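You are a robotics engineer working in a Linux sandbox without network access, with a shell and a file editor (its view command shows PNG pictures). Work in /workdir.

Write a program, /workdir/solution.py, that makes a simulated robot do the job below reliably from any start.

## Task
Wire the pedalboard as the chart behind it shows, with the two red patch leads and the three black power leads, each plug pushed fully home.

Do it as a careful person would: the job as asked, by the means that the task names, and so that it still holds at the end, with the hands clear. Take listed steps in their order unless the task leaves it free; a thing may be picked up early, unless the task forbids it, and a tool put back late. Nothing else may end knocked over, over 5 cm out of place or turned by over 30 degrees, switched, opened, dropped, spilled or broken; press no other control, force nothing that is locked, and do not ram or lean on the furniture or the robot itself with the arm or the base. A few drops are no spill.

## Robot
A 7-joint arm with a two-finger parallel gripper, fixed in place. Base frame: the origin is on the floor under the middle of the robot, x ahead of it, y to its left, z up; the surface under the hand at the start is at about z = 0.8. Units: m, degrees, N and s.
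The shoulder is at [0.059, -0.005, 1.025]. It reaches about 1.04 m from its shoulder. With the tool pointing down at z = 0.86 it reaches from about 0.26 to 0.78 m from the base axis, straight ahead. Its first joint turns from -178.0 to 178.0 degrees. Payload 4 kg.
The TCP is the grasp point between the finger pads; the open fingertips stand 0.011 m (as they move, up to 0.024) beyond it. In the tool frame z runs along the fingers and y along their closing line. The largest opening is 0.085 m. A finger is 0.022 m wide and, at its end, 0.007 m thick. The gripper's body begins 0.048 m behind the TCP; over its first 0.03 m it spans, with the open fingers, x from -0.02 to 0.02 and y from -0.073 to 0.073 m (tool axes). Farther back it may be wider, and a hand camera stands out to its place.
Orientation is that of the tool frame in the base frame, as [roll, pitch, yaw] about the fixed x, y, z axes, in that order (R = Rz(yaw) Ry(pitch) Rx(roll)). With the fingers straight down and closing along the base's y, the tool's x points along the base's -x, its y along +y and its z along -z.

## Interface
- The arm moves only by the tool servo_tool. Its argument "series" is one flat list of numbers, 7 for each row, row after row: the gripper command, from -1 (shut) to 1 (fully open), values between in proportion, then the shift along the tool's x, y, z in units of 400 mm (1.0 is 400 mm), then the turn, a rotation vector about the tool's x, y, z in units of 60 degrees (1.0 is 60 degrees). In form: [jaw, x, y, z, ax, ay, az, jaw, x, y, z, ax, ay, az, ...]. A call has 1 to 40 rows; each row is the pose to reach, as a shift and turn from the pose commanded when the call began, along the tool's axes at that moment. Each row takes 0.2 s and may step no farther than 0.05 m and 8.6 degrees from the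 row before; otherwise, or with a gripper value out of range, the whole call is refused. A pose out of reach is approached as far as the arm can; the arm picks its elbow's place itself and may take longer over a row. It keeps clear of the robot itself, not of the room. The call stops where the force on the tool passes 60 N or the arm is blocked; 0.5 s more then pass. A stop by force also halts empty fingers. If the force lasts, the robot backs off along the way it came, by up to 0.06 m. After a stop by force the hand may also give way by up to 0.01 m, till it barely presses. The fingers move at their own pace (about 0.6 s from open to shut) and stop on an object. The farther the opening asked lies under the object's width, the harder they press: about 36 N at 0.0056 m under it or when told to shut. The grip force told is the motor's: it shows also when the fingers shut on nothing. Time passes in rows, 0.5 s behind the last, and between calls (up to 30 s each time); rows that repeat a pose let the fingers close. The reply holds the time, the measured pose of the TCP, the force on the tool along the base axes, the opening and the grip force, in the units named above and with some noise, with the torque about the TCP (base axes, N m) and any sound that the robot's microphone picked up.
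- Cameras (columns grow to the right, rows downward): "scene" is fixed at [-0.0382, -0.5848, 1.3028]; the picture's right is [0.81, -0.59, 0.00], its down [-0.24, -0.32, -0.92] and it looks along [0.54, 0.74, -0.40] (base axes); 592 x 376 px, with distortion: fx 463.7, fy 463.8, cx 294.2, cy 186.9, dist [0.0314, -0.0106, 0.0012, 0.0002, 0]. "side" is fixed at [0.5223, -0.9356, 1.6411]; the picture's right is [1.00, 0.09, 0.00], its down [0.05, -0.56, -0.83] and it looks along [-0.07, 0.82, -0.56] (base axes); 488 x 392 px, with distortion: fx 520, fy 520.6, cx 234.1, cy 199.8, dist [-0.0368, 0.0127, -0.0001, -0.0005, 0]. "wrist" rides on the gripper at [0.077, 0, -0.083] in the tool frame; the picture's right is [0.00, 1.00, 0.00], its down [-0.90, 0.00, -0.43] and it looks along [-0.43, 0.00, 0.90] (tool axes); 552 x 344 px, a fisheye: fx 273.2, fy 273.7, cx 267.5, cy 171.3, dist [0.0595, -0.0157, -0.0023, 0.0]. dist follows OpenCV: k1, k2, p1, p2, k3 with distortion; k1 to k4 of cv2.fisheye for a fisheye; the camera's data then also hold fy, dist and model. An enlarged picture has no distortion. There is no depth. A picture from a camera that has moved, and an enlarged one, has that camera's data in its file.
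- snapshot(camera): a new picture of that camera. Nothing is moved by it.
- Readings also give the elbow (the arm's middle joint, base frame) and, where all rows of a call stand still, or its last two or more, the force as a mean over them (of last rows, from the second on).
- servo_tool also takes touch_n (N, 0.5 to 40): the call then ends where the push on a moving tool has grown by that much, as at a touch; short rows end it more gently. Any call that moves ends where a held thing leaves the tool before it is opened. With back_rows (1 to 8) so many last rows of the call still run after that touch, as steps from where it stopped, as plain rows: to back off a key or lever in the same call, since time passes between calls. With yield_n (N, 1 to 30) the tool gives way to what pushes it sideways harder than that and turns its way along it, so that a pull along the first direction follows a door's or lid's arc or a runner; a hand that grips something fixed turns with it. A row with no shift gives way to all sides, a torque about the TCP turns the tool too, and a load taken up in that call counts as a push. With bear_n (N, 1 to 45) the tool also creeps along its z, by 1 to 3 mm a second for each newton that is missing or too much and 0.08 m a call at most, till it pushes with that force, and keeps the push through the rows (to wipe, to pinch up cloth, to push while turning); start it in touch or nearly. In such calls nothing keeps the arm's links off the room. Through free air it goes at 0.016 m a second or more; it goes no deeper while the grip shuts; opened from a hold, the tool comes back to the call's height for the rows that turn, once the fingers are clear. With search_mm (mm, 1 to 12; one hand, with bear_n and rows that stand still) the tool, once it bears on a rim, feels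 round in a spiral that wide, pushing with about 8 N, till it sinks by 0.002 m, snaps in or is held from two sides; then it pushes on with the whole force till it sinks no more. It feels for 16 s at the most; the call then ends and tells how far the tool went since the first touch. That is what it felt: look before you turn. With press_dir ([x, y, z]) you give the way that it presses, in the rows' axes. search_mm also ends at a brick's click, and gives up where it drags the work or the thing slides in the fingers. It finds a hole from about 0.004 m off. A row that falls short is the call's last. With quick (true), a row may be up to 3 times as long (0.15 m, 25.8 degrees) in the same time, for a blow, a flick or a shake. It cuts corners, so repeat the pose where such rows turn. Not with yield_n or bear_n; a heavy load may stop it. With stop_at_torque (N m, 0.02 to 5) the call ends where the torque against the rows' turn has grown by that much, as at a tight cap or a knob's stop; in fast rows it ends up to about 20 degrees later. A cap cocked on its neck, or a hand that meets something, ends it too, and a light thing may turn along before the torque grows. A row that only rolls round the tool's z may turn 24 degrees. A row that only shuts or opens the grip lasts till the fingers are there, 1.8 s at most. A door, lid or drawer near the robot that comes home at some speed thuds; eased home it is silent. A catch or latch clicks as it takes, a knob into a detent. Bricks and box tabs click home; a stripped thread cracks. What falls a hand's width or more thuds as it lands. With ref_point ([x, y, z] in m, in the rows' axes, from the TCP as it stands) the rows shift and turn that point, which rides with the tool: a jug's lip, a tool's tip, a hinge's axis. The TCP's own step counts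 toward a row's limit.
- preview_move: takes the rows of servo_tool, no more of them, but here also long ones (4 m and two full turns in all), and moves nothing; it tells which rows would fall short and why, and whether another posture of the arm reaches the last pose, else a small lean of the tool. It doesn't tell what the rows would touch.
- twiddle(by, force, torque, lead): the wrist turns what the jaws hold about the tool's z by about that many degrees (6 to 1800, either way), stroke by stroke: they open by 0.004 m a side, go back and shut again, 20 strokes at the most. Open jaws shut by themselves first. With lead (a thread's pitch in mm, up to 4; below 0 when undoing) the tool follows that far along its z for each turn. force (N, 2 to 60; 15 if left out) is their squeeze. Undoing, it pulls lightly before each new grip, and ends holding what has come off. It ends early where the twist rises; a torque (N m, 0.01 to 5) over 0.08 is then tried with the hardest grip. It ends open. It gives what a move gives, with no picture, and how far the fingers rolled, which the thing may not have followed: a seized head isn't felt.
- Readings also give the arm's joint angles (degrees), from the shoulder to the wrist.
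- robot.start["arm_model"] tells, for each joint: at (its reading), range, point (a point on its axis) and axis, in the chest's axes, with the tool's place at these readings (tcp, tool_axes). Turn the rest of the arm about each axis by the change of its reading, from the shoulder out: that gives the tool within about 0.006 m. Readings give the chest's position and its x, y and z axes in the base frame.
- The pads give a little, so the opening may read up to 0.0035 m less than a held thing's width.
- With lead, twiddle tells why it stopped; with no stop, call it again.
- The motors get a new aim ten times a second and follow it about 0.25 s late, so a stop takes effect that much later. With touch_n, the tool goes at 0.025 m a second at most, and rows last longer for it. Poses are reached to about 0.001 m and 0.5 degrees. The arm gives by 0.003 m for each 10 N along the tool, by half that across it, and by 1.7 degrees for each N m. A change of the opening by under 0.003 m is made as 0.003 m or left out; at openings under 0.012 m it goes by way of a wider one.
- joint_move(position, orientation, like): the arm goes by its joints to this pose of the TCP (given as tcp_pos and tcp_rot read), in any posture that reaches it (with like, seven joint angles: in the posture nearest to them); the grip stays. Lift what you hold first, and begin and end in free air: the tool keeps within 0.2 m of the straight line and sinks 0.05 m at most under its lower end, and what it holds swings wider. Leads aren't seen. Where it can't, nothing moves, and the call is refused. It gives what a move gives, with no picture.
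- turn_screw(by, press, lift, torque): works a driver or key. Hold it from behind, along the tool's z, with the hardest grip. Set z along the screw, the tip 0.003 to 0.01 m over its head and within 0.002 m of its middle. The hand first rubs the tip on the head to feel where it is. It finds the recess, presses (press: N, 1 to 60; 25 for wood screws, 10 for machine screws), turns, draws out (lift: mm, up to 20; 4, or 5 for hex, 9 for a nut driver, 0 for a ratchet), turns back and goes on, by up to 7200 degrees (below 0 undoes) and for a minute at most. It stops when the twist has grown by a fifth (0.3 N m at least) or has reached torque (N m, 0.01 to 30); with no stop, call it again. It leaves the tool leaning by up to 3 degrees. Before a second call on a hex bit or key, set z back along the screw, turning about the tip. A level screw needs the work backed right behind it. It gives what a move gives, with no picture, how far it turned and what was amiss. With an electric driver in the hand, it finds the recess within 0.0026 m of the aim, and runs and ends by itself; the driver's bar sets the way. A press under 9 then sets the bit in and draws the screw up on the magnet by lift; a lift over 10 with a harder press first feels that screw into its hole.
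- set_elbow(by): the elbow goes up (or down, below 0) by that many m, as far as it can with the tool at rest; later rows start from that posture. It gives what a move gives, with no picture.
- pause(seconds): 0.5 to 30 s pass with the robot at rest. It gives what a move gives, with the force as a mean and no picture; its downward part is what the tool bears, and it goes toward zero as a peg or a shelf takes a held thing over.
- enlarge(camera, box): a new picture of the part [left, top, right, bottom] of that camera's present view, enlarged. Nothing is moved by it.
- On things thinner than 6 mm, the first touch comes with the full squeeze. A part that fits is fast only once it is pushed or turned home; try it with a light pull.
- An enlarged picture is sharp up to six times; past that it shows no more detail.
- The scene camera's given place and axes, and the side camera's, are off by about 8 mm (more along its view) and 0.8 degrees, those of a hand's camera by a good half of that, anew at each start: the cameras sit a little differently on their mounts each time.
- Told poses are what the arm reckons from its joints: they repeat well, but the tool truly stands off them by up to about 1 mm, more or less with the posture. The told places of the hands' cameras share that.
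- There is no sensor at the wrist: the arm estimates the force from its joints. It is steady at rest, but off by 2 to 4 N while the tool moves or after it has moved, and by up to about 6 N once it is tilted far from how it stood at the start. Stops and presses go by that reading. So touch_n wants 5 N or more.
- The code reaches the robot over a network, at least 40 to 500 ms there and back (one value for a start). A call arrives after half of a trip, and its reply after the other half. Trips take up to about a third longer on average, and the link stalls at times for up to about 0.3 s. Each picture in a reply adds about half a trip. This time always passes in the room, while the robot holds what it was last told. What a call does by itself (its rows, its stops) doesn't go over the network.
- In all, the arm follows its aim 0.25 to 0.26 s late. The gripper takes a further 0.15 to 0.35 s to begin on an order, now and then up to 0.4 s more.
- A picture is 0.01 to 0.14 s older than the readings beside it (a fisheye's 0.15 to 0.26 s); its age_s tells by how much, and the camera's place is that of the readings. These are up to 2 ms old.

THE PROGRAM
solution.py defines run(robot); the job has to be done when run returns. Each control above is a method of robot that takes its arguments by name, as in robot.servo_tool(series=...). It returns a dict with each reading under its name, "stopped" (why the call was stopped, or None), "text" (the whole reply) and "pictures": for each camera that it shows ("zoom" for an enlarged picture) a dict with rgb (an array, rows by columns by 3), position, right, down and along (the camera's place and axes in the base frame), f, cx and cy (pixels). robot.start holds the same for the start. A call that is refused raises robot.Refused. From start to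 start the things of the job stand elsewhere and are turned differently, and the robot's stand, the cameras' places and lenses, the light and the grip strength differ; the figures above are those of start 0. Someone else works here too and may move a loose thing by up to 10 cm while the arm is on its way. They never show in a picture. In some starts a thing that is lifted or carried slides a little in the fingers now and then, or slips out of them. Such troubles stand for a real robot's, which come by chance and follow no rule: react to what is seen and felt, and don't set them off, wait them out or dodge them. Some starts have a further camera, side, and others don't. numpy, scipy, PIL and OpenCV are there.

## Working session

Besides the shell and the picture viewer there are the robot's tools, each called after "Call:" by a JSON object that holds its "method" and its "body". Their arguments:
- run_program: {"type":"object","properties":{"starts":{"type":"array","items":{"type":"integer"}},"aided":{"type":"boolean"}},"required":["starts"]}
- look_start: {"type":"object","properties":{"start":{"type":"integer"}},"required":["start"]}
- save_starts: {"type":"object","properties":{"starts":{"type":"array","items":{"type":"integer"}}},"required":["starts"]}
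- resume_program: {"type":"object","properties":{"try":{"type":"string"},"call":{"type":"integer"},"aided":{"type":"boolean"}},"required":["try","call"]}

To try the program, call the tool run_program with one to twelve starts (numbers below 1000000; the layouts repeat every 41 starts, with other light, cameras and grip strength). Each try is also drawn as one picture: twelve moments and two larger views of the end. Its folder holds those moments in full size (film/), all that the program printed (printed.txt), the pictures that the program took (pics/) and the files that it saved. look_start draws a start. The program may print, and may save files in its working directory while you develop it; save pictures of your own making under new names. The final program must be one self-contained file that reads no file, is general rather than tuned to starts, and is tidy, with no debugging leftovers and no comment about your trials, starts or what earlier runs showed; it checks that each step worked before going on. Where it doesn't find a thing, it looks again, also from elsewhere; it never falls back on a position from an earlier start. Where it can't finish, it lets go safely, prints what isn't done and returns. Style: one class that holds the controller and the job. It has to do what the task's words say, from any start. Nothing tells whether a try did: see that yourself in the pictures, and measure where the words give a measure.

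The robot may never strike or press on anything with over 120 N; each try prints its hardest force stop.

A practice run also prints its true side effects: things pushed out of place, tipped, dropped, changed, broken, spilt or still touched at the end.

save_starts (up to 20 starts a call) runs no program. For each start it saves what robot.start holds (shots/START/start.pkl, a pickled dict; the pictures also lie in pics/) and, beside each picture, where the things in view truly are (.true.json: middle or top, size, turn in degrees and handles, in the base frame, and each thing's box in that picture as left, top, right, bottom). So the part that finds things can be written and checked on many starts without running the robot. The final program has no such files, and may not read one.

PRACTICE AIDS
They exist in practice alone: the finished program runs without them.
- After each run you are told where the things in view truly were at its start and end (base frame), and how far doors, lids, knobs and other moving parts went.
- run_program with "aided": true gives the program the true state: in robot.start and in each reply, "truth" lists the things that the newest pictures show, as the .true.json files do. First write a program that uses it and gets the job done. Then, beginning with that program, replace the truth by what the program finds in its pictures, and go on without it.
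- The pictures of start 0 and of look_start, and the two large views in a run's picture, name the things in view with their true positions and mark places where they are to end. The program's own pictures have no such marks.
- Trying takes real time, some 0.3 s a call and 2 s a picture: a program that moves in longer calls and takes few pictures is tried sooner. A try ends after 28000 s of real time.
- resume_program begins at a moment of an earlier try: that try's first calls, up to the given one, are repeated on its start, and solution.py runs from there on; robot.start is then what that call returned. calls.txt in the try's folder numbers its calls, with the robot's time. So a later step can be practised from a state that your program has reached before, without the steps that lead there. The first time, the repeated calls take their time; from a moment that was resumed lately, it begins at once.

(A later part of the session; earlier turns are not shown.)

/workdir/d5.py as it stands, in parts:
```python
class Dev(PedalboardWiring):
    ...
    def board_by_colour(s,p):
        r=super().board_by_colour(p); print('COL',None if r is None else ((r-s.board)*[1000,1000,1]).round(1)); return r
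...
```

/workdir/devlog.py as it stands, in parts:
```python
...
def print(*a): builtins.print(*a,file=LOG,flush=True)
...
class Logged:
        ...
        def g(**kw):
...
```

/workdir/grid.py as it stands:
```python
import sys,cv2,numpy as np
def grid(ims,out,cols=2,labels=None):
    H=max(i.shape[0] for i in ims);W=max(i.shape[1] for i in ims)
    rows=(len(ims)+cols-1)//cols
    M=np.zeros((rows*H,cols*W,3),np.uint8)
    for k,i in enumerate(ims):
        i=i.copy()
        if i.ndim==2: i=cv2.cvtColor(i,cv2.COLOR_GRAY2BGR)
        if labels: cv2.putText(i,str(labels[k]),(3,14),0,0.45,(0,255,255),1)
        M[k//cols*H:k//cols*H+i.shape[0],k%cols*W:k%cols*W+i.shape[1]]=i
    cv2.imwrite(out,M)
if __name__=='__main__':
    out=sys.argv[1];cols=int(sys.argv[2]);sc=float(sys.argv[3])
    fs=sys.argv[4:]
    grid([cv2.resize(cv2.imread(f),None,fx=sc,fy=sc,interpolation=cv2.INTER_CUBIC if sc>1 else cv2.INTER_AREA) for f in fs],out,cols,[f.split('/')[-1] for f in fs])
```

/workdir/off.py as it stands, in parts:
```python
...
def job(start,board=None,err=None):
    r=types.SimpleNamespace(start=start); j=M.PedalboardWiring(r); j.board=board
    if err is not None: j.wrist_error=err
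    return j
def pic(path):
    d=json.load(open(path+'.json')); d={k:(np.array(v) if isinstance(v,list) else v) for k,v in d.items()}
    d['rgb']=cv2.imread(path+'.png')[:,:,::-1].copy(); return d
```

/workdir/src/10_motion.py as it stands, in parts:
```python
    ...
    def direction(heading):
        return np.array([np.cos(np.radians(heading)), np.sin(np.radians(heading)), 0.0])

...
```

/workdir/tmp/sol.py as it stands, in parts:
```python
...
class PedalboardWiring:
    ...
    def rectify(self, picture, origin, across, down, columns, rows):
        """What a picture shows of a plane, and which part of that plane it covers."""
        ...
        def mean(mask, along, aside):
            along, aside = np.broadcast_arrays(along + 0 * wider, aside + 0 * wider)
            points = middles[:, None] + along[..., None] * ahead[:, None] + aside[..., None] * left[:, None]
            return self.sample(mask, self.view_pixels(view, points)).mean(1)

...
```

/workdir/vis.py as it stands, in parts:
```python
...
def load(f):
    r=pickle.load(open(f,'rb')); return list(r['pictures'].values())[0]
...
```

```bash
cd /workdir && cat d5.py sm.sh mv.py off.py build.sh; ls; ls runs 2>/dev/null | tail -30
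```

```text
class Dev(PedalboardWiring):
    k=0
    def loose_plugs(s,view):
        P=super().loose_plugs(view); s.k+=1
        cv2.imwrite('v%02d.png'%s.k,draw(s,view,P)); dump('view%02d'%s.k,dict(view={k:(v.astype(np.float16) if getattr(v,'ndim',0)==2 else v) for k,v in view.__dict__.items() if k!='mask'},mask={k:v.astype(np.float16) for k,v in view.mask.items()},board=s.board,filled=dict(s.filled),chart=s.chart,truth=truth_plugs(s.robot,s)))
        print('PLUGS',s.k,[(p.colour[0],s.to_board(p.middle)[:2].round(3).tolist(),round(s.wrap(p.heading-s.board[2])),round(float(p.score),2),p.is_last) for p in P])
        return P
    def plug_in(s,view,plug,index,landing,tries):
        print('STEP',s.k,plug.colour,s.to_board(plug.middle)[:2].round(3),round(s.wrap(plug.heading-s.board[2])),'->',index,landing)
        return super().plug_in(view,plug,index,landing,tries)
    def grasp(s,plug,plan):
        print('GRASP err',plug_err(s.robot,s,plug),'pose',plan.pose[4:],'op',plan.opening)
        h=super().grasp(plug,plan); print('HELD',h); s.held=h; return h
    def plan_cable_grasp(s,view,plug,spot):
        p=super().plan_cable_grasp(view,plug,spot); print('SHIFT len %.3f cost %.2f'%(p.length,p.cost),s.to_board(p.point)[:2]); return p
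    def free_spot(s,view,plug):
        p=super().free_spot(view,plug); print('SPOT',s.to_board(p.middle)[:2],round(s.wrap(p.heading-s.board[2]))); return p
    def plan_grasp(s,plug,views):
        p=super().plan_grasp(plug,views)
        if len(views)>1: print('PLAN %.2f'%p.cost)
        return p
    def board_has_moved(s):
        b=s.board.copy(); m=super().board_has_moved()
        if m: print('NOTE moved',((s.board-b)*[1000,1000,1]).round(1))
        return m
    def board_by_colour(s,p):
        r=super().board_by_colour(p); print('COL',None if r is None else ((r-s.board)*[1000,1000,1]).round(1)); return r
    def locate_board(s):
        b=s.board.copy(); super().locate_board(); print('NOTE located',((s.board-b)*[1000,1000,1]).round(1))
    def carry(s,held,index,landing):
        r=super().carry(held,index,landing)
        if not r: print('NOTE carryfail',s.reading['opening'],str(s.reading['stopped'])[:90],s.to_board(s.pose).round(2))
        return r
    def look_at_grip(s):
        p=super().look_at_grip()
        if s.tip_depth(s.held)>-0.04: return p
        t=nearest_truth(s.robot,s,s.pose[:3]-0.02*UP)
        s.grips.append(dict(pic={k:v for k,v in p.items() if k!='told'},pose=s.pose.copy(),axes=s.axes.copy(),held=s.held.__dict__.copy(),truth=t,board=s.board.copy(),wrist=(s.wrist_place,s.wrist_axes,s.wrist_error))); dump('grips',s.grips)
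        return p
    def line_up(s,held,index):
        h=super().line_up(held,index); h is None and print('NOTE nolineup'); print('HOLE',None if h is None else ((h-[0,SOCKET_Y[index],SOCKET_HEIGHT])*1000).round(1)); return h
    def see_grip(s,pic,h):
        tip,lean=super().see_grip(pic,h); t=nearest_truth(s.robot,s,s.pose[:3]-0.02*UP); c=s.axes.T@(t[1]-s.pose[:3]); L=0.035 if h.colour=='red' else 0.022
        ce=lambda tip,lean:(c-tip-L*np.array([np.cos(np.radians(lean)),0,-np.sin(np.radians(lean))]))*1000
        a,b=ce(h.tip,h.lean),ce(tip,lean)
        d=(tip-h.tip)*1000
        if abs(d[0])>3 or abs(d[2])>2 or abs(h.lean-lean)>2.5: print('GRIP g(%.1f,%.1f,%.0f)'%(d[0],d[2],h.lean-lean))
        if t[0]!='none' and (abs(b[0])>1.5 or abs(b[2])>1.5 or abs(abs(s.pose[4]-lean)-abs(t[2]-90))>2.5): print('GRIP ERR(%.1f,%.1f,%.0f|%d)'%(b[0],b[2],s.pose[4]-lean,t[2]-90))
        return tip,lean
    def press(s,held,force,rows=7,twist=0,**o):
        b=s.snapped; super().press(held,force,rows,twist,**o)
        if o: print('NOTE search')
        if s.snapped and not b: print('PUSH F%d d%.1f'%(force,s.tip_depth(held)*1000))
        if b and force>2 and rows==3: print('PUSH >%.1f'%(s.tip_depth(held)*1000))
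    def reseat(s,i,gap):
        print('NOTE RESEAT',i); super().reseat(i,gap)
    def push_home(s,held):
        r=super().push_home(held)
        if not r: print('PUSH FAIL d%.1f'%(s.tip_depth(held)*1000))
        return r
    def see_seat(s,pic,i):
        g=super().see_seat(pic,i); (g is None or g>0.0005) and print('SEAT %d:%s'%(i,g if g is None else round(g*1000,1))); s.seats.append((i,{k:v for k,v in pic.items() if k!='told'},s.board.copy())); dump('seats',s.seats); return g
    def guess_partner(s,p):
        r=super().guess_partner(p); print('NOTE guess',s.to_board(r.middle)[:2].round(2)); return r
    def measure_plug(s,p):
        r=super().measure_plug(p)
        if r is None: print('NOTE nomeasure')
        return r
def run(robot):
    log=Logged(robot); j=Dev(log); log.job=j; j.grips=[]
    j.seats=[]; j.do_job(); print('DONE',len(j.filled),log.n)
#!/bin/bash
for d in /workdir/runs/$1_start${2:-*}; do echo "== $(basename $d)"; python3 - $d <<'PY'
import sys,re
out=''
for l in open(sys.argv[1]+'/log.txt'):
    w=l.split()
    if not w or w[0][0]=='#': continue
    if w[0]=='STEP': out+='\n'+' '.join(w[1:]).replace('None','').replace('black','b').replace('red','r')
    elif w[0]=='PLAN': out+=' c'+w[1][:-1]
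    elif w[0]=='HELD' and w[1]=='None': out+=' NOGRASP'
    elif w[0] in('GRIP','PUSH','NOTE','SEAT'): out+=' '+' '.join(w[1:]).replace('snap ','')
    elif w[0] in('SHIFT','SPOT'): out+=' '+' '.join(w).replace(' len','').replace('cost ','c')
    elif w[0] in('DONE','Stopped:','REFUSED'): out+='\n'+' '.join(w)[:150]
out=re.sub(r'\b0\.(\d{2})\d*',r'.\1',out).replace('[ ','[').replace(' ]',']').replace('  ',' ').replace(' -> ','>')
print(out.strip())
PY
done
import sys,cv2
from grid import grid
# mv.py x0 x1 scale cols run:k,k run:k
x0,x1,sc,cols=int(sys.argv[1]),int(sys.argv[2]),float(sys.argv[3]),int(sys.argv[4]); ims=[];L=[]
for a in sys.argv[5:]:
    r,ks=a.split(':')
    for k in ks.split(','):
        im=cv2.imread('runs/%s/v%02d.png'%(r.replace('_','_start'),int(k)))[90:,x0:x1]; ims.append(cv2.resize(im,None,fx=sc,fy=sc,interpolation=cv2.INTER_AREA)); L.append(r+':'+k)
grid(ims,'tmp/g.png',cols,L)
import sys,pickle,json,glob,types,numpy as np,cv2
src=''.join(open(f).read() for f in sorted(glob.glob('/workdir/src/[0-9]*.py')))
M=types.ModuleType('sol'); exec(compile(src,'/workdir/tmp/sol.py','exec'),M.__dict__); open('/workdir/tmp/sol.py','w').write(src)
from grid import grid
np.set_printoptions(precision=4,suppress=True,linewidth=200)
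def job(start,board=None,err=None):
    r=types.SimpleNamespace(start=start); j=M.PedalboardWiring(r); j.board=board
    if err is not None: j.wrist_error=err
    return j
def pic(path):
    d=json.load(open(path+'.json')); d={k:(np.array(v) if isinstance(v,list) else v) for k,v in d.items()}
    d['rgb']=cv2.imread(path+'.png')[:,:,::-1].copy(); return d
#!/bin/bash
# usage: build.sh [dev file]
cd /workdir
cat src/[0-9]*.py > solution.py
if [ -n "$1" ]; then cat devlog.py "$1" >> solution.py; else cat src/tail.py >> solution.py; fi
python3 -m py_compile solution.py && wc -l solution.py
__pycache__
ba0.py
build.sh
d1.py
d2.py
d3.py
d4.py
d5.py
devbase.py
devdraw.py
devlog.py
ed.py
f.sh
geo.py
grid.py
kin.py
mont.py
mv.py
off.py
pics
ring.py
runs
shots
show.sh
showp.py
sm.sh
solution.py
src
start0
t_chart.py
t_coarse.py
t_det.py
t_edge.py
t_g2.py
t_g3.py
t_g4.py
t_grip.py
t_grip0.py
t_grip1.py
t_mos.py
t_seat.py
t_seat2.py
tmp
vis.py
013_start5
013_start7
014_start26
014_start7
015_start26
016_start1
017_start1
017_start5
018_start1
018_start16
018_start5
018_start7
019_start16
019_start17
019_start2
019_start23
019_start3
019_start9
020_start23
021_start11
021_start17
021_start2
021_start23
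022_start2
023_start10
023_start12
023_start13
023_start4
023_start6
023_start8
```

```bash
cd /workdir && cat src/67_inhand.py; sed -n 95,143p src/30_board.py
```

```text
    # ------------------------------------------------------------------ seeing a plug in the fingers or in its socket

    @staticmethod
    def plug_edges(colour):
        """The edges of a plug that the hand camera sees from behind and above, by name.

        Each has its points as (back from the tip, aside, up), and the way in which the picture gets lighter.
        """
        shape = PLUGS[colour]
        radius, shoulder = shape.width / 2 - 0.0003, shape.shaft + shape.body
        end, (thick, thin) = shoulder + shape.boot, np.divide(shape.boot_widths, 2)

        def arc(back, size, angles):
            return np.array([[back, size * np.sin(angle), size * np.cos(angle)] for angle in np.radians(angles)])

        front, rear = np.array([-1, 0, 0]), np.array([1, 0, 0])
        edges = {'front': (arc(shape.shaft + 0.0006, radius, np.linspace(-40, 40, 13)), front)}
        if colour == 'red':
            edges['shoulder'] = arc(shoulder - 0.0008, radius, [-128, -120, -112, 112, 120, 128]), rear
            edges['root'] = arc(shoulder - 0.0002, thick, np.linspace(-60, 60, 9)), front
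            edges['end'] = arc(end - 0.0006, shape.cable / 2, np.linspace(-50, 50, 7)), rear
        else:
            edges['rim'] = arc(shoulder - 0.00175, radius, np.linspace(-40, 40, 13)), rear
            edges['end'] = arc(end - 0.0013, thin, [-132, -126, -120, 120, 126, 132]), rear
        return edges

    def edge_support(self, picture, colour, place, without=None):
        """How well a plug's edges show for each of several places, to which `place` takes their points."""
        red, green, _ = cv2.split(cv2.GaussianBlur(picture['rgb'].astype(np.float32), (0, 0), 1.2))
        lightness, paleness = np.log(red + 12), 3 * (green - red) / (red + green + 30)
        supports = []
        for name, (points, way) in self.plug_edges(colour).items():
            channel = paleness if colour == 'red' and name in ('front', 'shoulder') else lightness
            darker, lighter = (self.sample(channel, self.project(picture, place(points + side * 0.0004 * way)))
                               for side in (-1, 1))
            if name != without:
                supports.append(np.tanh((lighter - darker) / PLUGS[colour].contrast).mean(1))
        return np.mean(supports, 0)

    def look_at_grip(self):
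        return self.zoom(self.pose[:3] + np.array([[-0.09, 0, 0.02], [0.034, 0, 0.02]]) @ self.axes.T)

    def see_grip(self, picture, held):
        """How the plug has slid and turned in the fingers: gives its tip in the tool frame and its lean."""
        grip = -held.tip[0] / np.cos(np.radians(held.lean))
        pivot = held.tip[2] - grip * np.sin(np.radians(held.lean))

        def in_tool(points, changes):
            slide, sink, turn = changes.T[..., None]
            back, up, lean = points[:, 0] - grip + slide, points[:, 2], np.radians(held.lean - turn)
            return np.stack([back * np.cos(lean) - up * np.sin(lean), points[:, 1] + 0 * lean,
                             pivot + sink - back * np.sin(lean) - up * np.cos(lean)], -1)

        best, spans, steps = np.zeros(3), np.array([0.012, 0.004, 15]), np.array([0.0004, 0.001, 1.0])
        for _ in range(2):
            grids = np.meshgrid(*(np.arange(-span, span + step / 2, step) for span, step in zip(spans, steps)))
            changes = best + np.column_stack([grid.ravel() for grid in grids])
            support = self.edge_support(picture, held.colour,
                                        lambda points: self.pose[:3] + in_tool(points, changes) @ self.axes.T)
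            scores = (support - 0.02 * np.log1p((changes / [0.004, 0.001, 3]) ** 2).sum(1)
                      - (changes[:, 1] / 0.005) ** 2)
            best, spans, steps = changes[scores.argmax()], steps, steps / 4
        return in_tool(np.zeros((1, 3)), best[None])[0, 0], held.lean - best[2]

    def see_seat(self, picture, index):
        """How far the plug in a socket stands out from its seat, or None if no plug is seen there."""
        colour = SOCKET_COLOUR[index]
        gaps, asides = (grid.ravel() for grid in np.meshgrid(np.arange(-0.003, PLUGS[colour].shaft, 0.0002),
                                                             np.linspace(-0.002, 0.002, 11)))
        tips = np.column_stack([PLUGS[colour].shaft - gaps, SOCKET_Y[index] + asides, SOCKET_HEIGHT + 0 * gaps])
        support = self.edge_support(picture, colour, without='front',
                                    place=lambda points: self.to_base(tips[:, None] + points * [-1, 1, 1]))
        best = (support - 0.03 * np.log1p((gaps / 0.002) ** 2)).argmax()
        return gaps[best] if support[best] > 0.45 else None

                                   [(values[2] - self.board[2]) / 5]])

        start = np.r_[self.board, self.wrist_error if with_camera else []]
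        fit = least_squares(misfits, start, loss='soft_l1', x_scale='jac')
        self.board = fit.x[:3]
        if with_camera:
            self.wrist_error = fit.x[3:]
        return np.median(np.linalg.norm(fit.fun[:2 * len(sightings)].reshape(-1, 2), axis=1)) * 0.0003

    def calibrate(self):
        """Measures the board's place and the error of the hand camera's mount together."""
        sightings = []
        views = [(1, 0, 0.085, 0.14), (0, 0, 0.085, 0.14), (1, -35, 0.085, 0.14), (1, 35, 0.085, 0.14),
                 (1, 0, 0.13, 0.22), (2, 0, 0.04, 0.125), (3, -30, 0.085, 0.14), (3, 0, 0.085, 0.14),
                 (3, 30, 0.085, 0.14)]
        for pedal, heading, distance, height in views:
            sockets = list(range(3 * pedal, 3 * pedal + 3))
            seen = self.look_at_sockets(sockets, heading, distance, height)
            if len(seen) == 3:
                sightings += seen
                self.fit_board(sightings, with_camera=True)
        return len(sightings) >= 18 and self.fit_board(sightings, with_camera=True) < 0.001

    def locate_board(self):
        """Measures the board's place anew, from its free sockets."""
        for heading in (0, 25, -25):
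            sightings = []
            for pedal in range(4):
                free = [index for index in range(3 * pedal, 3 * pedal + 3) if index not in self.filled]
                if free:
                    sightings += self.look_at_sockets(free, heading, reach=0.012)
            span = np.ptp(SOCKET_Y[[index for _, index, _ in sightings] or [0]])
            if span > 0.2 and self.fit_board(sightings) < 0.001:
                return
        raise Unfinished('the pedalboard was lost from sight')

    def board_has_moved(self):
        """Tells from the overview whether the board has moved, and if so takes its rough new place."""
        seen = self.board_by_colour(self.snapshot())
        if seen is None:
            return False
        if self.board_look is None:
            self.board_look = seen - self.board
        change = seen - self.board_look - self.board
        moved = np.hypot(*change[:2]) + BOARD_HALF_LENGTH * abs(np.radians(change[2])) > 0.006
        if moved:
            self.board = self.board + change
        return moved
```

```bash
cd /workdir && python3 mv.py 0 1150 0.55 2 023_8:1,2,3,4,5,6 023_10:1,5,6,7,8,9 && ./sm.sh 023 8 && ./sm.sh 023 10
```

```text
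== 023_start8
1 r [-.10 .15] -84>3 .28 c0.0 F16 d31.2 >31.1
2 r [-.13 .24] 76>2 c4.0 SPOT [-.19 .30] 86 SHIFT .01 c0.19 [-.14 .20]
3 r [-.18 0.3] 98>2 c0.0 F16 d30.4 >30.4
4 b [-.14 -.01] 105>6 c0.4 F13 d10.0 >10.3
5 b [-.20 -.01] 114>1 c0.0 F13 d10.4 >10.4
6 r [-.09 -.07] 101>5 -.13 c0.3 F16 d30.5 >30.6
7 r [-.14 -.11] -72>9 c0.0 F16 d30.9 >30.9
8 b [-.12 .23] -106>4 c0.0 F13 d10.1 >10.1 guess [.01 .23]
9 b [.00 .23] 13>7 nomeasure
10 b [-.25 -.01] -92>7 nomeasure SPOT [-.19 -.04] -84 SHIFT .11 c1.25 [-.22 .08] guess [.01 .24]
11 b [.01 .24] 16>7 nomeasure SPOT [-.08 .24] 48 SHIFT .12 c1.23 [-.10 .16]
12 b [-.25 .02] -88>7 nomeasure SPOT [-.19 -.04] -84 SHIFT .07 c0.81 [-.21 .09]
13 b [-.25 -.01] -90>7 nomeasure SPOT [-.19 -.04] -84 SHIFT .06 c0.75 [-.21 .04]
14 b [-.26 .03] -173>7 nomeasure SPOT [-.19 -.04] -84 SHIFT .04 c0.48 [-.21 .06]
15 b [-.24 .00] -145>7 SPOT [-.19 -.04] -84 SHIFT .02 c0.25 [-.21 .03]
16 b [-.25 -.01] -92>7 nomeasure SPOT [-.19 -.04] -84 SHIFT .04 c0.85 [-.21 .01]
17 b [-.25 -.03] -85>7 nomeasure SPOT [-.19 -.04] -84 SHIFT .09 c0.95 [-.20 .05]
18 b [-.24 .00] -148>7 SPOT [-.19 -.04] -84 SHIFT .04 c0.56 [-.20 .04]
Stopped: a plug could not be found, taken or pushed home.
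DONE 7 454
== 023_start10
1 r [-.06 .05] -90>2 -.01 c0.0 F16 d29.0 >30.1
2 r [-.17 .00] -67>3 c0.5 g(0.3,-3.3,4) ERR(1.7,-2.9,4|1) F19 d34.4 >36.1 located [0.8 2.4 -0.4]
3 r [-.06 -.06] 98>9 .01 c0.4 g(3.0,0.5,-0) F16 d29.6 >29.5
4 r [-.14 -.01] 61>5 c1.6 SPOT [-0.1 .02] 55 SHIFT .04 c0.40 [-.17 -.08]
5 r [-0.1 .01] 60>5 c0.5 F19 d29.8 >29.8
6 b [-.14 -.17] 70>10 c2.8 SPOT [-.14 -.21] 70 SHIFT .01 c0.13 [-.15 -.20]
7 b [-.14 -.21] 68>10 c2.2 SPOT [-.16 -.24] 68 SHIFT .01 c0.10 [-.15 -.24]
8 b [-.13 .25] -101>1 c0.0 F13 d8.8 >10.2
9 b [-.26 -.00] -88>6 nomeasure
10 b [-.25 .03] -73>6 nomeasure SPOT [-.19 .08] -84 SHIFT .19 c3.35 [-.20 .21]
11 b [-.26 .03] -66>6 nomeasure SPOT [-.19 .08] -84 SHIFT .17 c3.29 [-.23 .22] guess [-.25 0.1]
12 b [-.25 .09] -94>6 nomeasure SPOT [-.19 .08] -84 SHIFT .13 c1.90 [-.20 .23]
13 b [-.26 .03] -76>6 nomeasure SPOT [-.19 .08] -84 SHIFT .19 c4.09 [-.21 .22]
14 b [-.26 .03] -67>6 nomeasure SPOT [-.19 .08] -84 SHIFT .20 c4.35 [-.21 .23] guess [-.25 0.1]
15 b [-.25 .09] -92>6 nomeasure SPOT [-.19 .08] -84 SHIFT .16 c2.53 [-.18 .24]
16 b [-.26 .03] -77>6 nomeasure SPOT [-.19 .08] -84 SHIFT .19 c4.93 [-.21 .22]
17 b [-.26 .03] -68>6 nomeasure SPOT [-.08 -.05] -59 SHIFT .18 c4.84 [-.23 .22]
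18 b [-.26 -.00] -88>6 nomeasure SPOT [-.08 -.06] -59 SHIFT .17 c3.17 [-.23 .18]
Stopped: a plug could not be found, taken or pushed home.
DONE 5 438
```

View /workdir/tmp/g.png

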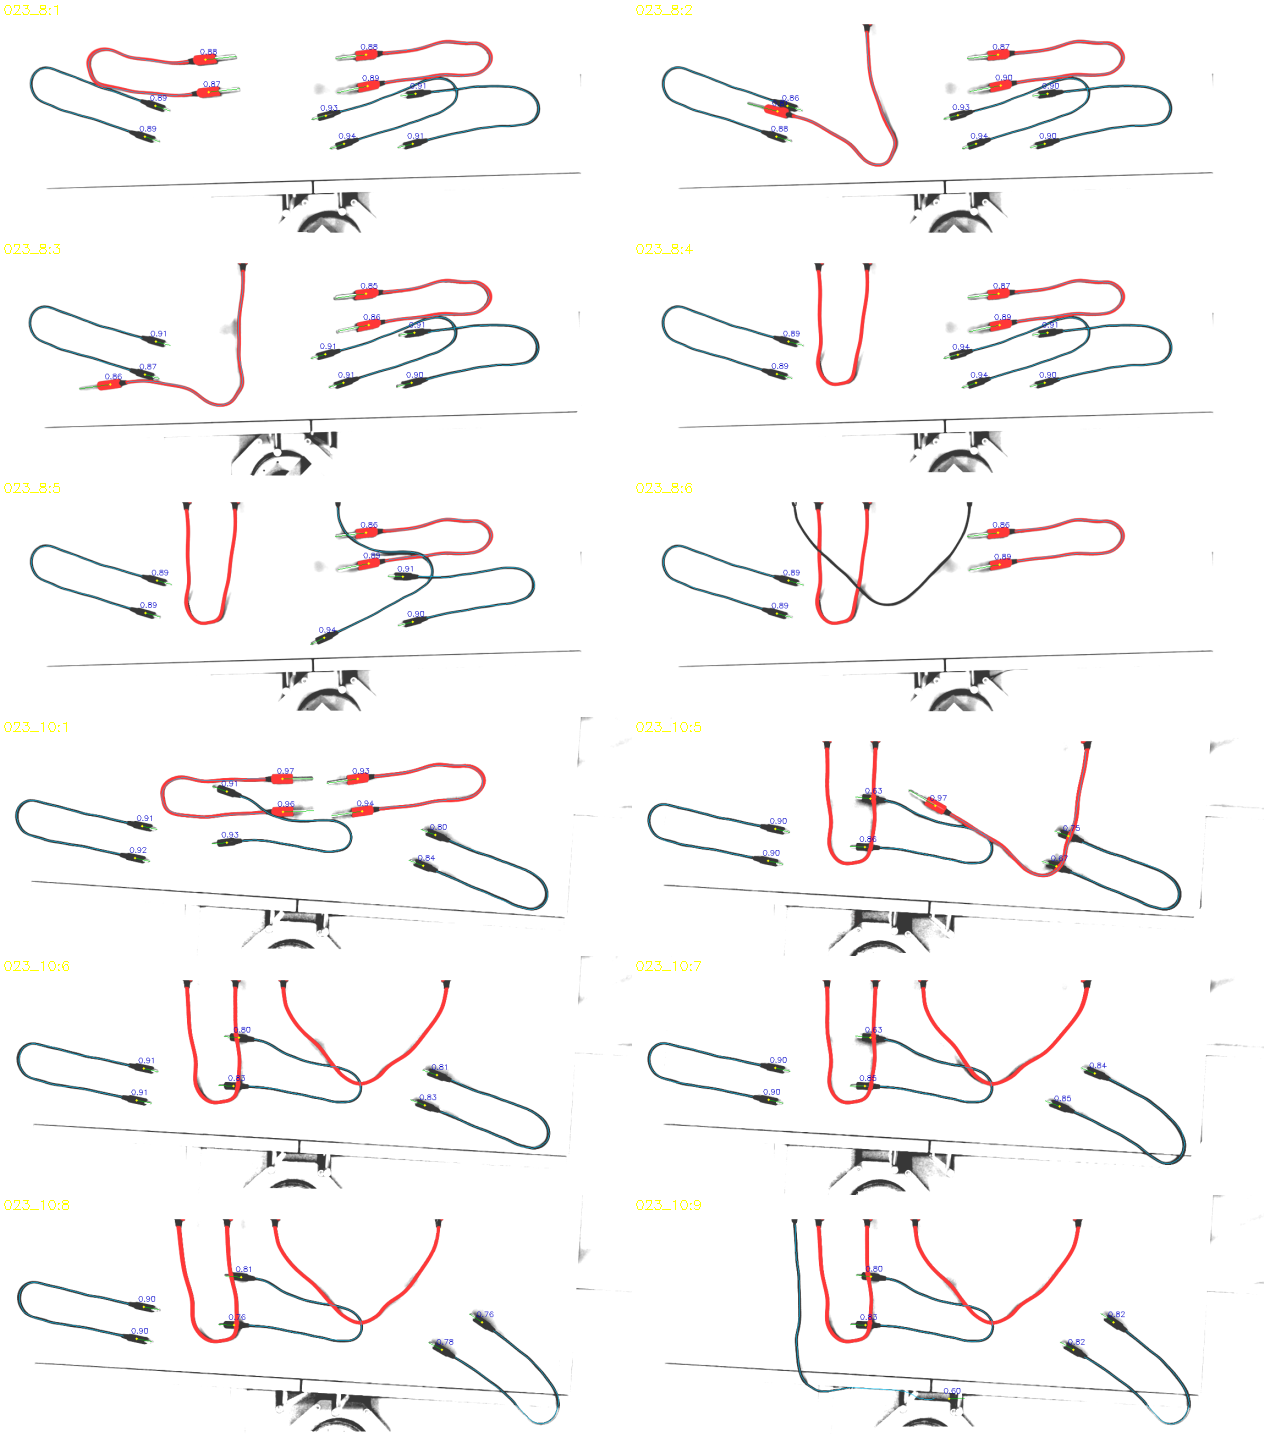

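```bash
cd /workdir && ls runs/023_start8 | head -8; ls runs/023_start8/pics | sed -n 1,30p | tr '\n' ' '; ls shots | tr '\n' ' '; ls shots/8 shots/8/pics; python3 - <<'E'
import json,glob
t=json.load(open(glob.glob('shots/8/pics/*side.true.json')[0])) if glob.glob('shots/8/pics/*side.true.json') else json.load(open(glob.glob('shots/8/pics/*scene*.true.json')[0]))
print(type(t), len(t))
for x in (t if isinstance(t,list) else t['things'] if 'things' in t else t.items()):
    print(str(x)[:170])
E
cat devdraw.py | head -30
```

```text
calls.txt
film
film.png
grips.pkl
log.txt
pics
printed.txt
seats.pkl
000_scene.json 000_scene.png 000_side.json 000_side.png 000_wrist.json 000_wrist.png 004_wrist.json 004_wrist.png 006_wrist.json 006_wrist.png 009_zoom.json 009_zoom.png 011_zoom.json 011_zoom.png 014_zoom.json 014_zoom.png 016_zoom.json 016_zoom.png 019_zoom.json 019_zoom.png 021_zoom.json 021_zoom.png 024_zoom.json 024_zoom.png 026_zoom.json 026_zoom.png 029_zoom.json 029_zoom.png 032_wrist.json 032_wrist.png 0 1 10 11 12 13 14 15 16 17 18 19 2 20 21 22 23 24 25 26 27 28 29 3 30 31 32 33 34 35 36 37 38 39 4 5 6 7 8 9 shots/8:
pics
start.pkl

shots/8/pics:
000_scene.json
000_scene.png
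000_scene.true.json
000_side.json
000_side.png
000_side.true.json
000_wrist.json
000_wrist.png
000_wrist.true.json
<class 'dict'> 2
{'name': 'red patch lead', 'centre': [0.149, 0.579, 0.803], 'corners': [[0.098, 0.62, 0.803], [0.185, 0.495, 0.807], [0.216, 0.532, 0.807], [0.13, 0.646, 0.803]], 'top_z'
{'name': 'patch plug', 'centre': [0.21, 0.474, 0.807], 'size': [0.014, 0.014, 0.07], 'yaw': -169.0, 'tilt': 90, 'foot_top_z': [0.8, 0.814], 'box': [183, 211, 200, 228]}
{'name': 'patch plug', 'centre': [0.241, 0.51, 0.807], 'size': [0.014, 0.014, 0.07], 'yaw': -138.0, 'tilt': 90, 'foot_top_z': [0.8, 0.814], 'box': [197, 202, 214, 219]}
{'name': 'red patch lead', 'centre': [0.466, 0.268, 0.803], 'corners': [[0.415, 0.337, 0.807], [0.386, 0.305, 0.807], [0.514, 0.21, 0.802], [0.529, 0.23, 0.802]], 'top_z'
{'name': 'patch plug', 'centre': [0.359, 0.324, 0.807], 'size': [0.014, 0.014, 0.07], 'yaw': -136.0, 'tilt': 90, 'foot_top_z': [0.8, 0.814], 'box': [227, 265, 248, 283]}
{'name': 'patch plug', 'centre': [0.39, 0.358, 0.807], 'size': [0.014, 0.014, 0.07], 'yaw': -145.0, 'tilt': 90, 'foot_top_z': [0.8, 0.814], 'box': [242, 254, 261, 273]}
{'name': 'black power lead', 'centre': [0.067, 0.614, 0.802], 'corners': [[0.023, 0.672, 0.802], [0.082, 0.523, 0.806], [0.126, 0.543, 0.806], [0.054, 0.689, 0.802]], 'to
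{'name': 'power plug', 'centre': [0.09, 0.505, 0.805], 'size': [0.011, 0.011, 0.044], 'yaw': 173.0, 'tilt': 90, 'foot_top_z': [0.8, 0.811], 'box': [150, 200, 155, 213]}
{'name': 'power plug', 'centre': [0.134, 0.525, 0.805], 'size': [0.011, 0.011, 0.044], 'yaw': -177.0, 'tilt': 90, 'foot_top_z': [0.8, 0.811], 'box': [166, 196, 171, 208]}
{'name': 'black power lead', 'centre': [0.384, 0.259, 0.802], 'corners': [[0.311, 0.323, 0.806], [0.3, 0.276, 0.806], [0.443, 0.21, 0.802], [0.456, 0.239, 0.802]], 'top_z
{'name': 'power plug', 'centre': [0.282, 0.286, 0.805], 'size': [0.011, 0.011, 0.044], 'yaw': -125.0, 'tilt': 90, 'foot_top_z': [0.8, 0.811], 'box': [198, 278, 213, 289]}
{'name': 'power plug', 'centre': [0.294, 0.334, 0.805], 'size': [0.011, 0.011, 0.044], 'yaw': 63.0, 'tilt': 90, 'foot_top_z': [0.8, 0.811], 'box': [207, 262, 220, 272]}
{'name': 'black power lead', 'centre': [0.463, 0.168, 0.803], 'corners': [[0.422, 0.248, 0.807], [0.368, 0.203, 0.806], [0.504, 0.106, 0.802], [0.525, 0.137, 0.802]], 'to
{'name': 'power plug', 'centre': [0.351, 0.213, 0.805], 'size': [0.011, 0.011, 0.044], 'yaw': -133.0, 'tilt': 90, 'foot_top_z': [0.8, 0.811], 'box': [220, 307, 235, 319]}
{'name': 'power plug', 'centre': [0.407, 0.26, 0.806], 'size': [0.011, 0.011, 0.044], 'yaw': -78.0, 'tilt': 87, 'foot_top_z': [0.799, 0.813], 'box': [246, 292, 260, 305]}
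{'name': 'pedalboard', 'centre': [0.431, 0.481, 0.845], 'size': [0.53, 0.12, 0.09], 'yaw': -47.0, 'tilt': 0, 'foot_top_z': [0.8, 0.89], 'box': [212, 148, 355, 310]}
def draw(j,view,plugs):
    im=np.dstack([1-view.mask['black']-view.mask['red']]*2+[1-view.mask['black']]); im=(np.clip(im,0,1)*200+55).astype(np.uint8).copy()
    for p in plugs:
        a,b=j.view_pixels(view,[j.along_plug(p,0),p.middle]).round().astype(int)
        cv2.line(im,tuple(map(int,a)),tuple(map(int,b)),(0,200,0),1); cv2.circle(im,tuple(map(int,b)),2,(0,255,255),-1)
        cv2.putText(im,'%.2f'%p.score,(int(b[0])-10,int(b[1])-10),0,0.45,(200,0,0),1)
        if getattr(p,'cable',None) is not None:
            px=j.view_pixels(view,p.cable); cv2.polylines(im,[px.round().astype(np.int32)],False,(255,200,0),1)
            m=px[len(px)//2] if len(px)%2 else (px[len(px)//2]+px[len(px)//2-1])/2
            cv2.putText(im,'%.0f/%d'%(p.trace_cost,len(px)),(int(m[0]),int(m[1])),0,0.45,(0,120,0),1)
    return im
```

```bash
cd /workdir && cat > t_lay.py <<'E'
from off import *
ims=[];L=[]
for s in range(40):
    things={}
    best=None
    for f in glob.glob(f'shots/{s}/pics/*.true.json'):
        t=json.load(open(f))['things']
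        if best is None or len(t)>len(best): best=t
    b=[x for x in best if x['name']=='pedalboard'][0]
    c=np.array(b['centre'][:2]); a=np.radians(b['yaw']+90); u=np.array([np.cos(a),np.sin(a)])
    pl=np.mean([x['centre'][:2] for x in best if 'plug' in x['name']],0)
    if (c-pl)@u<0: u=-u
    v=np.array([-u[1],u[0]]); o=c-0.06*u
    im=np.full((110,300,3),255,np.uint8)
    P=lambda p:(int(150-(np.array(p[:2])-o)@v/0.0027),int(4-(np.array(p[:2])-o)@u/0.0027))
    cv2.line(im,(52,4),(248,4),(0,0,0),2); k=0
    for i,x in enumerate(best):
        if 'lead' in x['name']:
            col=[(0,0,255),(0,140,255),(0,0,0),(255,0,0),(0,160,0)][k%5]; k+=1
            if 'corners' in x: cv2.polylines(im,[np.array([P(p) for p in x['corners']])],True,col,1)
        elif 'plug' in x['name']: cv2.circle(im,P(x['centre']),3 if x['tilt']>88 else 5,col,-1)
    ims.append(im);L.append(str(s))
grid(ims,'tmp/g.png',4,L)
E
python3 t_lay.py
```

```text
Traceback (most recent call last):
  File "/workdir/t_lay.py", line 9, in <module>
    b=[x for x in best if x['name']=='pedalboard'][0]
      ~~~~~~~~~~~~~~~~~~~~~~~~~~~~~~~~~~~~~~~~~~~~^^^
IndexError: list index out of range
```

View /workdir/tmp/g.png

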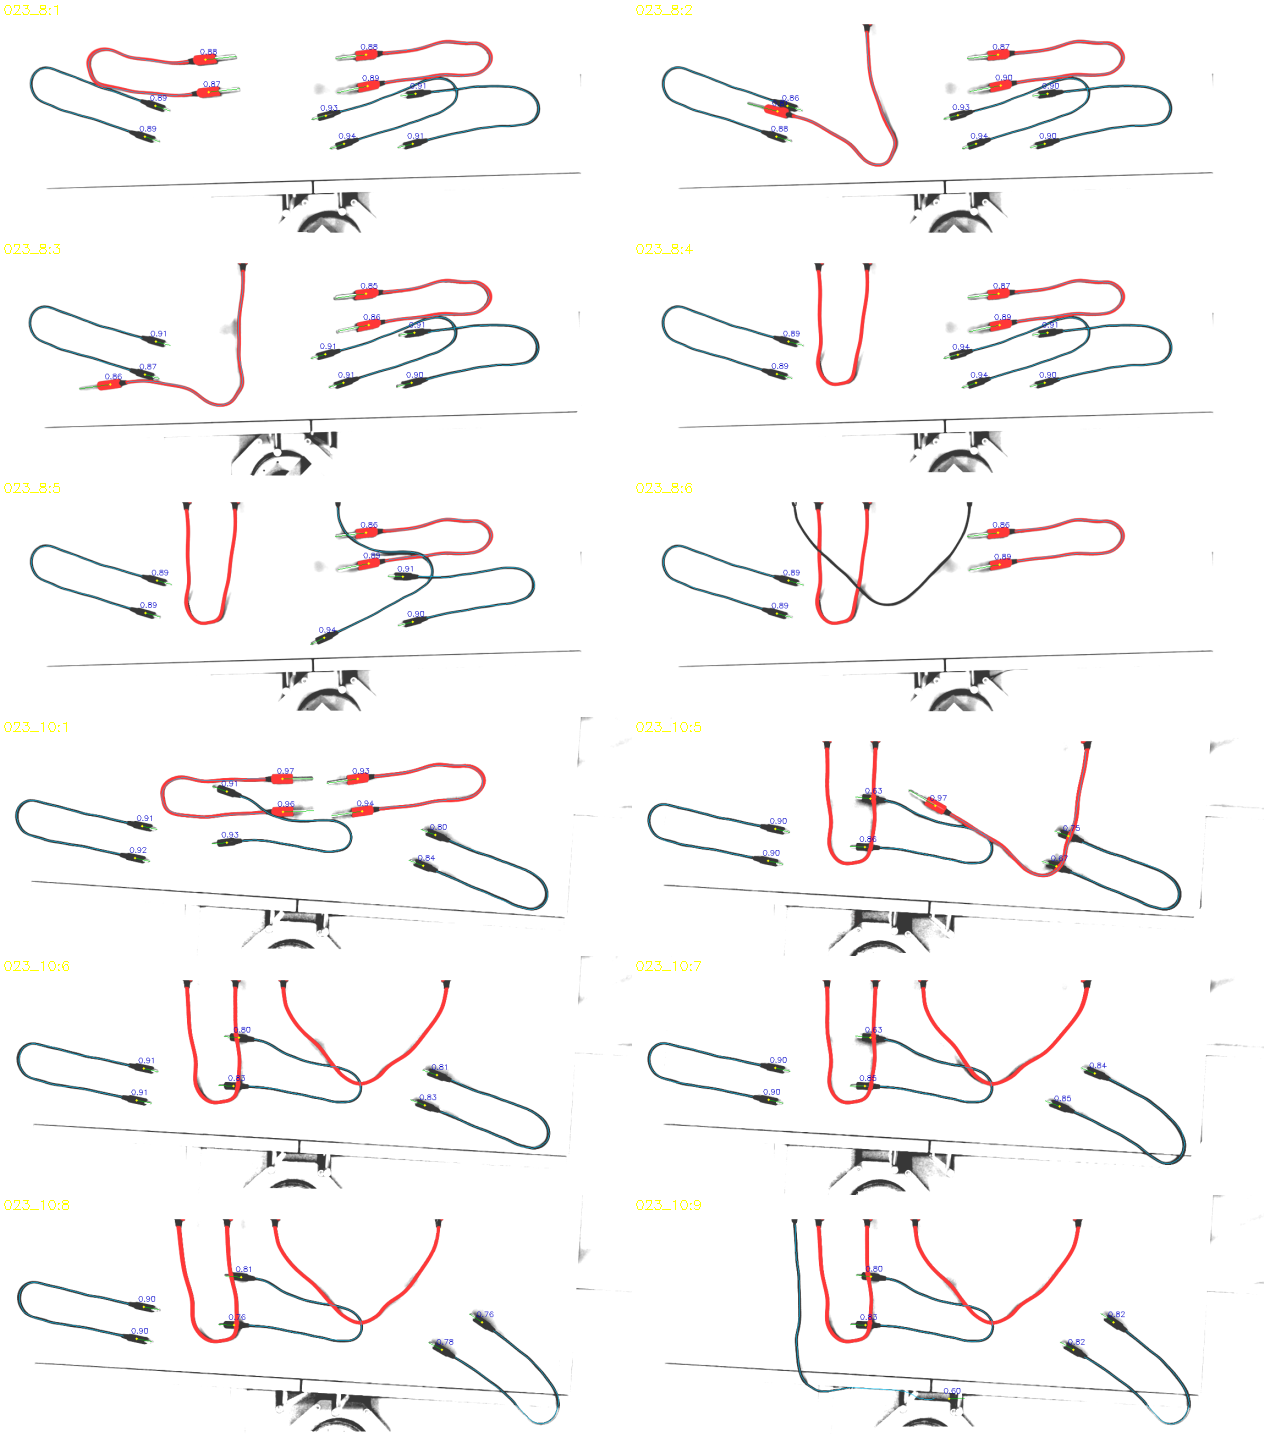

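```bash
cd /workdir && python3 - <<'E'
s=open('t_lay.py').read()
s=s.replace("        if best is None or len(t)>len(best): best=t\n","        allt+=t\n        if best is None or len(t)>len(best): best=t\n").replace("    things={}\n","    allt=[]\n").replace("for x in best if x['name']=='pedalboard'","for x in allt if x['name']=='pedalboard'")
open('t_lay.py','w').write(s)
E
python3 t_lay.py && echo ok
```

```text
Traceback (most recent call last):
  File "/workdir/t_lay.py", line 10, in <module>
    b=[x for x in allt if x['name']=='pedalboard'][0]
      ~~~~~~~~~~~~~~~~~~~~~~~~~~~~~~~~~~~~~~~~~~~~^^^
IndexError: list index out of range
```

```bash
cd /workdir && python3 - <<'E'
s=open('t_lay.py').read()
s=s.replace("    b=[x for x in allt if x['name']=='pedalboard'][0]\n","    b=[x for x in allt if x['name']=='pedalboard']\n    if not b: print('no board',s); continue\n    b=b[0]\n")
open('t_lay.py','w').write(s)
E
python3 t_lay.py && echo ok
```

```text
no board 1
no board 3
no board 4
no board 5
no board 10
no board 11
no board 12
no board 13
no board 15
no board 16
no board 17
no board 19
no board 20
no board 21
no board 22
no board 25
no board 28
no board 30
no board 31
no board 32
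no board 34
no board 36
no board 37
ok
```

```bash
cd /workdir && python3 - <<'E'
s=open('t_lay.py').read()
a=s.index("    b=[x for x in allt"); b=s.index("    im=np.full")
s=s[:a]+"""    st=pickle.load(open(f'shots/{s}/start.pkl','rb')); j=job(st); bd=j.board_by_colour(st['pictures']['scene'])
    o=bd[:2]; u=j.direction(bd[2])[:2]; v=np.array([-u[1],u[0]])
"""+s[b:]
open('t_lay.py','w').write(s)
E
python3 t_lay.py && echo ok
```

```text
ok
```

View /workdir/tmp/g.png

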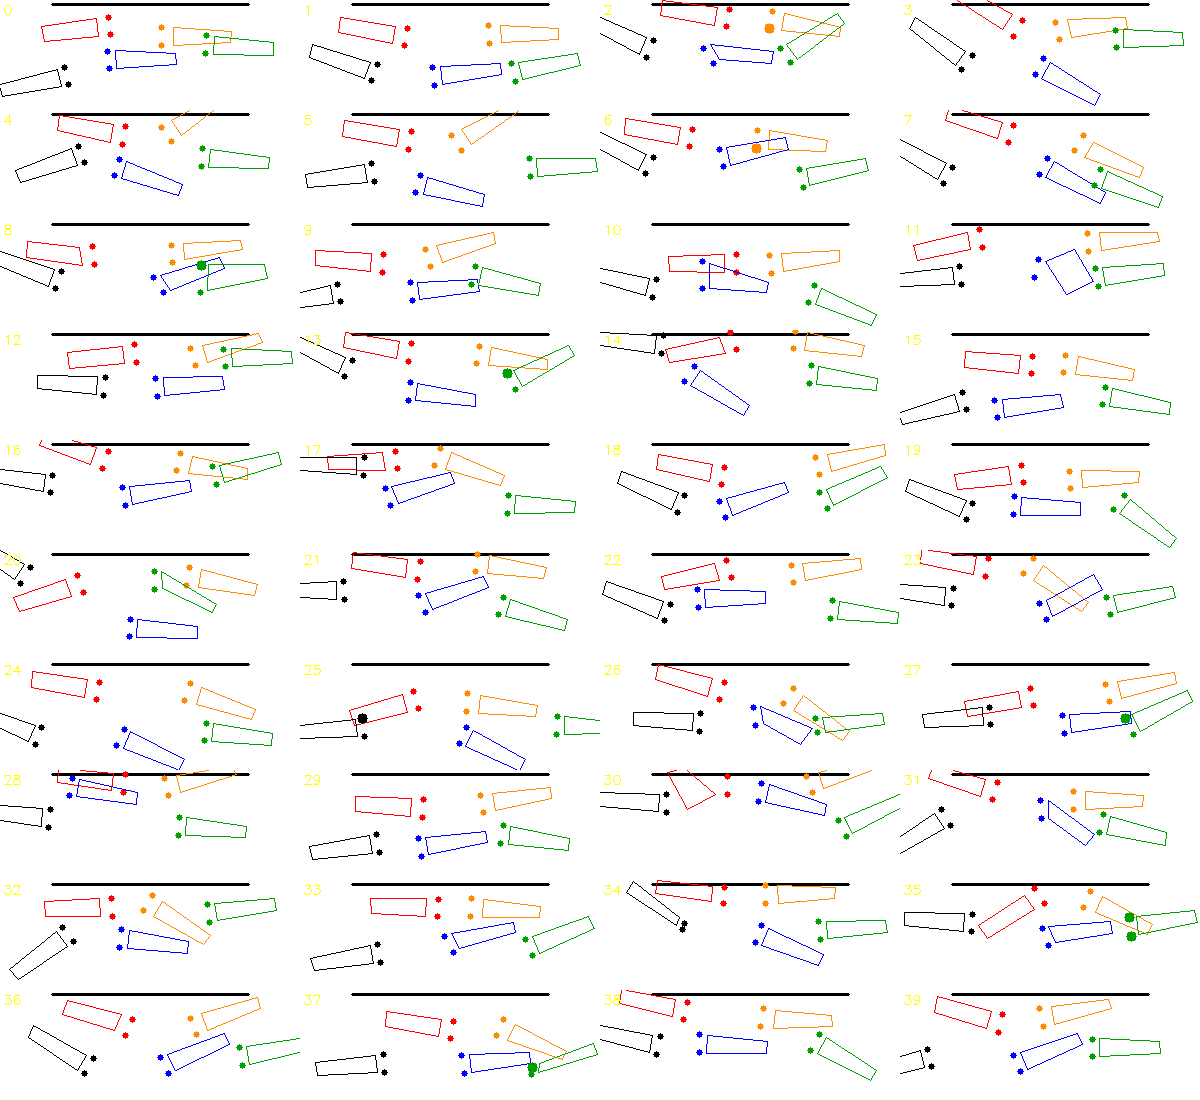

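```bash
cd /workdir && cat > t_part.py <<'E'
import re,glob,sys,numpy as np
col=sys.argv[1]
for d in sorted(sum([glob.glob('runs/%s_*'%r) for r in sys.argv[2:]],[])):
    try: L=[l for l in open(d+'/log.txt') if l.startswith(('PLUGS','STEP','PUSH'))]
    except: continue
    P=None;pend=None
    for l in L:
        if l.startswith('PLUGS'):
            P=eval(l.split(' ',2)[2].replace('np.True_','True').replace('np.False_','False'))
            last=[p for p in P if p[4]]
            if pend and last: print(d[5:].replace('start',''),pend,'=> (%.2f %.2f %d)'%(*last[0][1],last[0][2]), 'dy %.2f'%(last[0][1][1]-sy))
            pend=None
        elif l.startswith('STEP') and not any(p[4] for p in P) and l.split()[2][0]==col:
            m=re.search(r'\[\s*(\S+)\s+(\S+?)\s*\] (\S+) -> (\d+) (\S+)',l); x,y,h,i=float(m[1]),float(m[2]),int(m[3]),int(m[4])
            o=sorted([p for p in P if p[0]==col],key=lambda p:np.hypot(p[1][0]-x,p[1][1]-y)+abs(p[2]-h)/1000)[1]
            sy=[0.2302,0.1995,0.1688,0.1057,0.0750,0.0443,-0.0274,-0.0622,-0.0970,-0.1688,-0.1995,-0.2302][i]
            pend='(%.2f %.2f %d)>%d p(%.2f %.2f)'%(x,y,h,i,*o[1])+(' L%.2f'%float(m[5]) if m[5]!='None' else '')
E
python3 t_part.py b 019 020 021 023 | sed 's/0\././g' | sort -t'>' -k2,2n
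cat > t_edge2.py <<'E'
from off import *
import os
ims=[];L=[]
for r in sys.argv[1:]:
    d='runs/'+r.replace('_','_start'); V=pickle.load(open(d+'/view01.pkl','rb')); v=V['view']
    st=pickle.load(open('shots/%d/start.pkl'%(int(r.split('_')[1])%41),'rb')); j=job(st,V['board'])
    fs=sorted(glob.glob(d+'/pics/*_zoom.png'))[9:12]
    out=np.zeros((525,1150,3),np.uint8)
    for f in fs:
        im,c=j.rectify(pic(f[:-4]),v['origin'],v['across'],v['down'],1150,525); out[c]=im[c]
    ims.append(cv2.resize(out[250:,:,::-1],None,fx=0.5,fy=0.5,interpolation=cv2.INTER_AREA)); L.append(r)
grid(ims,'tmp/g.png',2,L)
E
python3 t_edge2.py 023_4 023_6 023_8 023_10 023_12 023_13 021_2 021_11 021_17 021_23 019_3 019_9
```

```text
021_11 (-.14 .22 -85)>1 p(-.20 .21) => (-.23 .12 -102) dy -.07
021_17 (-.07 .21 -88)>1 p(-.12 .21) => (-.08 .12 -32) dy -.08
021_2 (-.12 .23 -112)>1 p(-.16 .25) => (-.21 .12 -97) dy -.07
021_23 (-.12 .25 -95)>1 p(-.19 .27) => (-.26 .18 -123) dy -.02
023_10 (-.14 .25 -101)>1 p(-.18 .26) => (-.27 -.00 -88) dy -.20
023_12 (-.14 .12 -92)>1 p(-.18 .12) => (-.19 .10 -84) dy -.10
023_13 (-.09 .26 -114)>1 p(-.14 .28) => (-.20 .11 -90) dy -.09
023_4 (-.13 .19 -71)>1 p(-.17 .16) => (-.16 .10 -73) dy -.10
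023_6 (-.12 .26 -115)>1 p(-.16 .28) => (-.25 .17 -116) dy -.03
023_8 (-.12 .23 -106)>4 p(-.17 .25) => (.01 .23 13) dy .16
023_8 (-.14 -.01 105)>6 p(-.18 -.04) => (-.20 -.01 114) dy .02
021_11 (-.12 .01 77)>7 p(-.17 .02) => (-.17 .02 72) dy .09
021_17 (-.15 .15 109)>7 p(-.20 .14) => (-.19 .12 112) dy .19
021_2 (-.14 .10 120)>7 p(-.18 .07) => (-.18 .09 107) dy .15
021_23 (-.17 .01 116)>7 p(-.22 -.01) => (-.23 -.01 114) dy .05
023_12 (-.14 -.02 96)>7 p(-.19 -.02) => (-.19 .03 87) dy .09
023_13 (-.15 .10 83)>7 p(-.20 .10) => (-.20 .10 89) dy .17
023_4 (-.16 .07 71)>7 p(-.20 .08) => (-.20 .09 88) dy .15
023_6 (-.09 .08 103)>7 p(-.14 .07) => (-.15 .10 96) dy .17
021_11 (-.14 -.15 97)>10 p(-.19 -.15) => (-.20 -.11 90) dy .09
021_17 (-.18 -.15 104)>10 p(-.21 -.17) => (-.23 -.13 104) dy .07
021_2 (-.12 -.07 138)>10 p(-.17 -.22) => (-.18 -.23 -152) dy -.03
021_23 (-.15 -.16 103)>10 p(-.20 -.17) => (-.21 -.12 94) dy .08
023_12 (-.06 -.20 94)>10 p(-.10 -.20) => (-.06 -.12 25) dy .08
023_13 (-.06 -.13 100)>10 p(-.16 -.18) => (-.18 -.18 -164) dy .02
023_4 (-.13 -.16 86)>10 p(-.18 -.15) => (-.18 -.10 83) dy .10
023_6 (-.14 -.14 103)>10 p(-.19 -.14) => (-.21 -.10 92) dy .10
```

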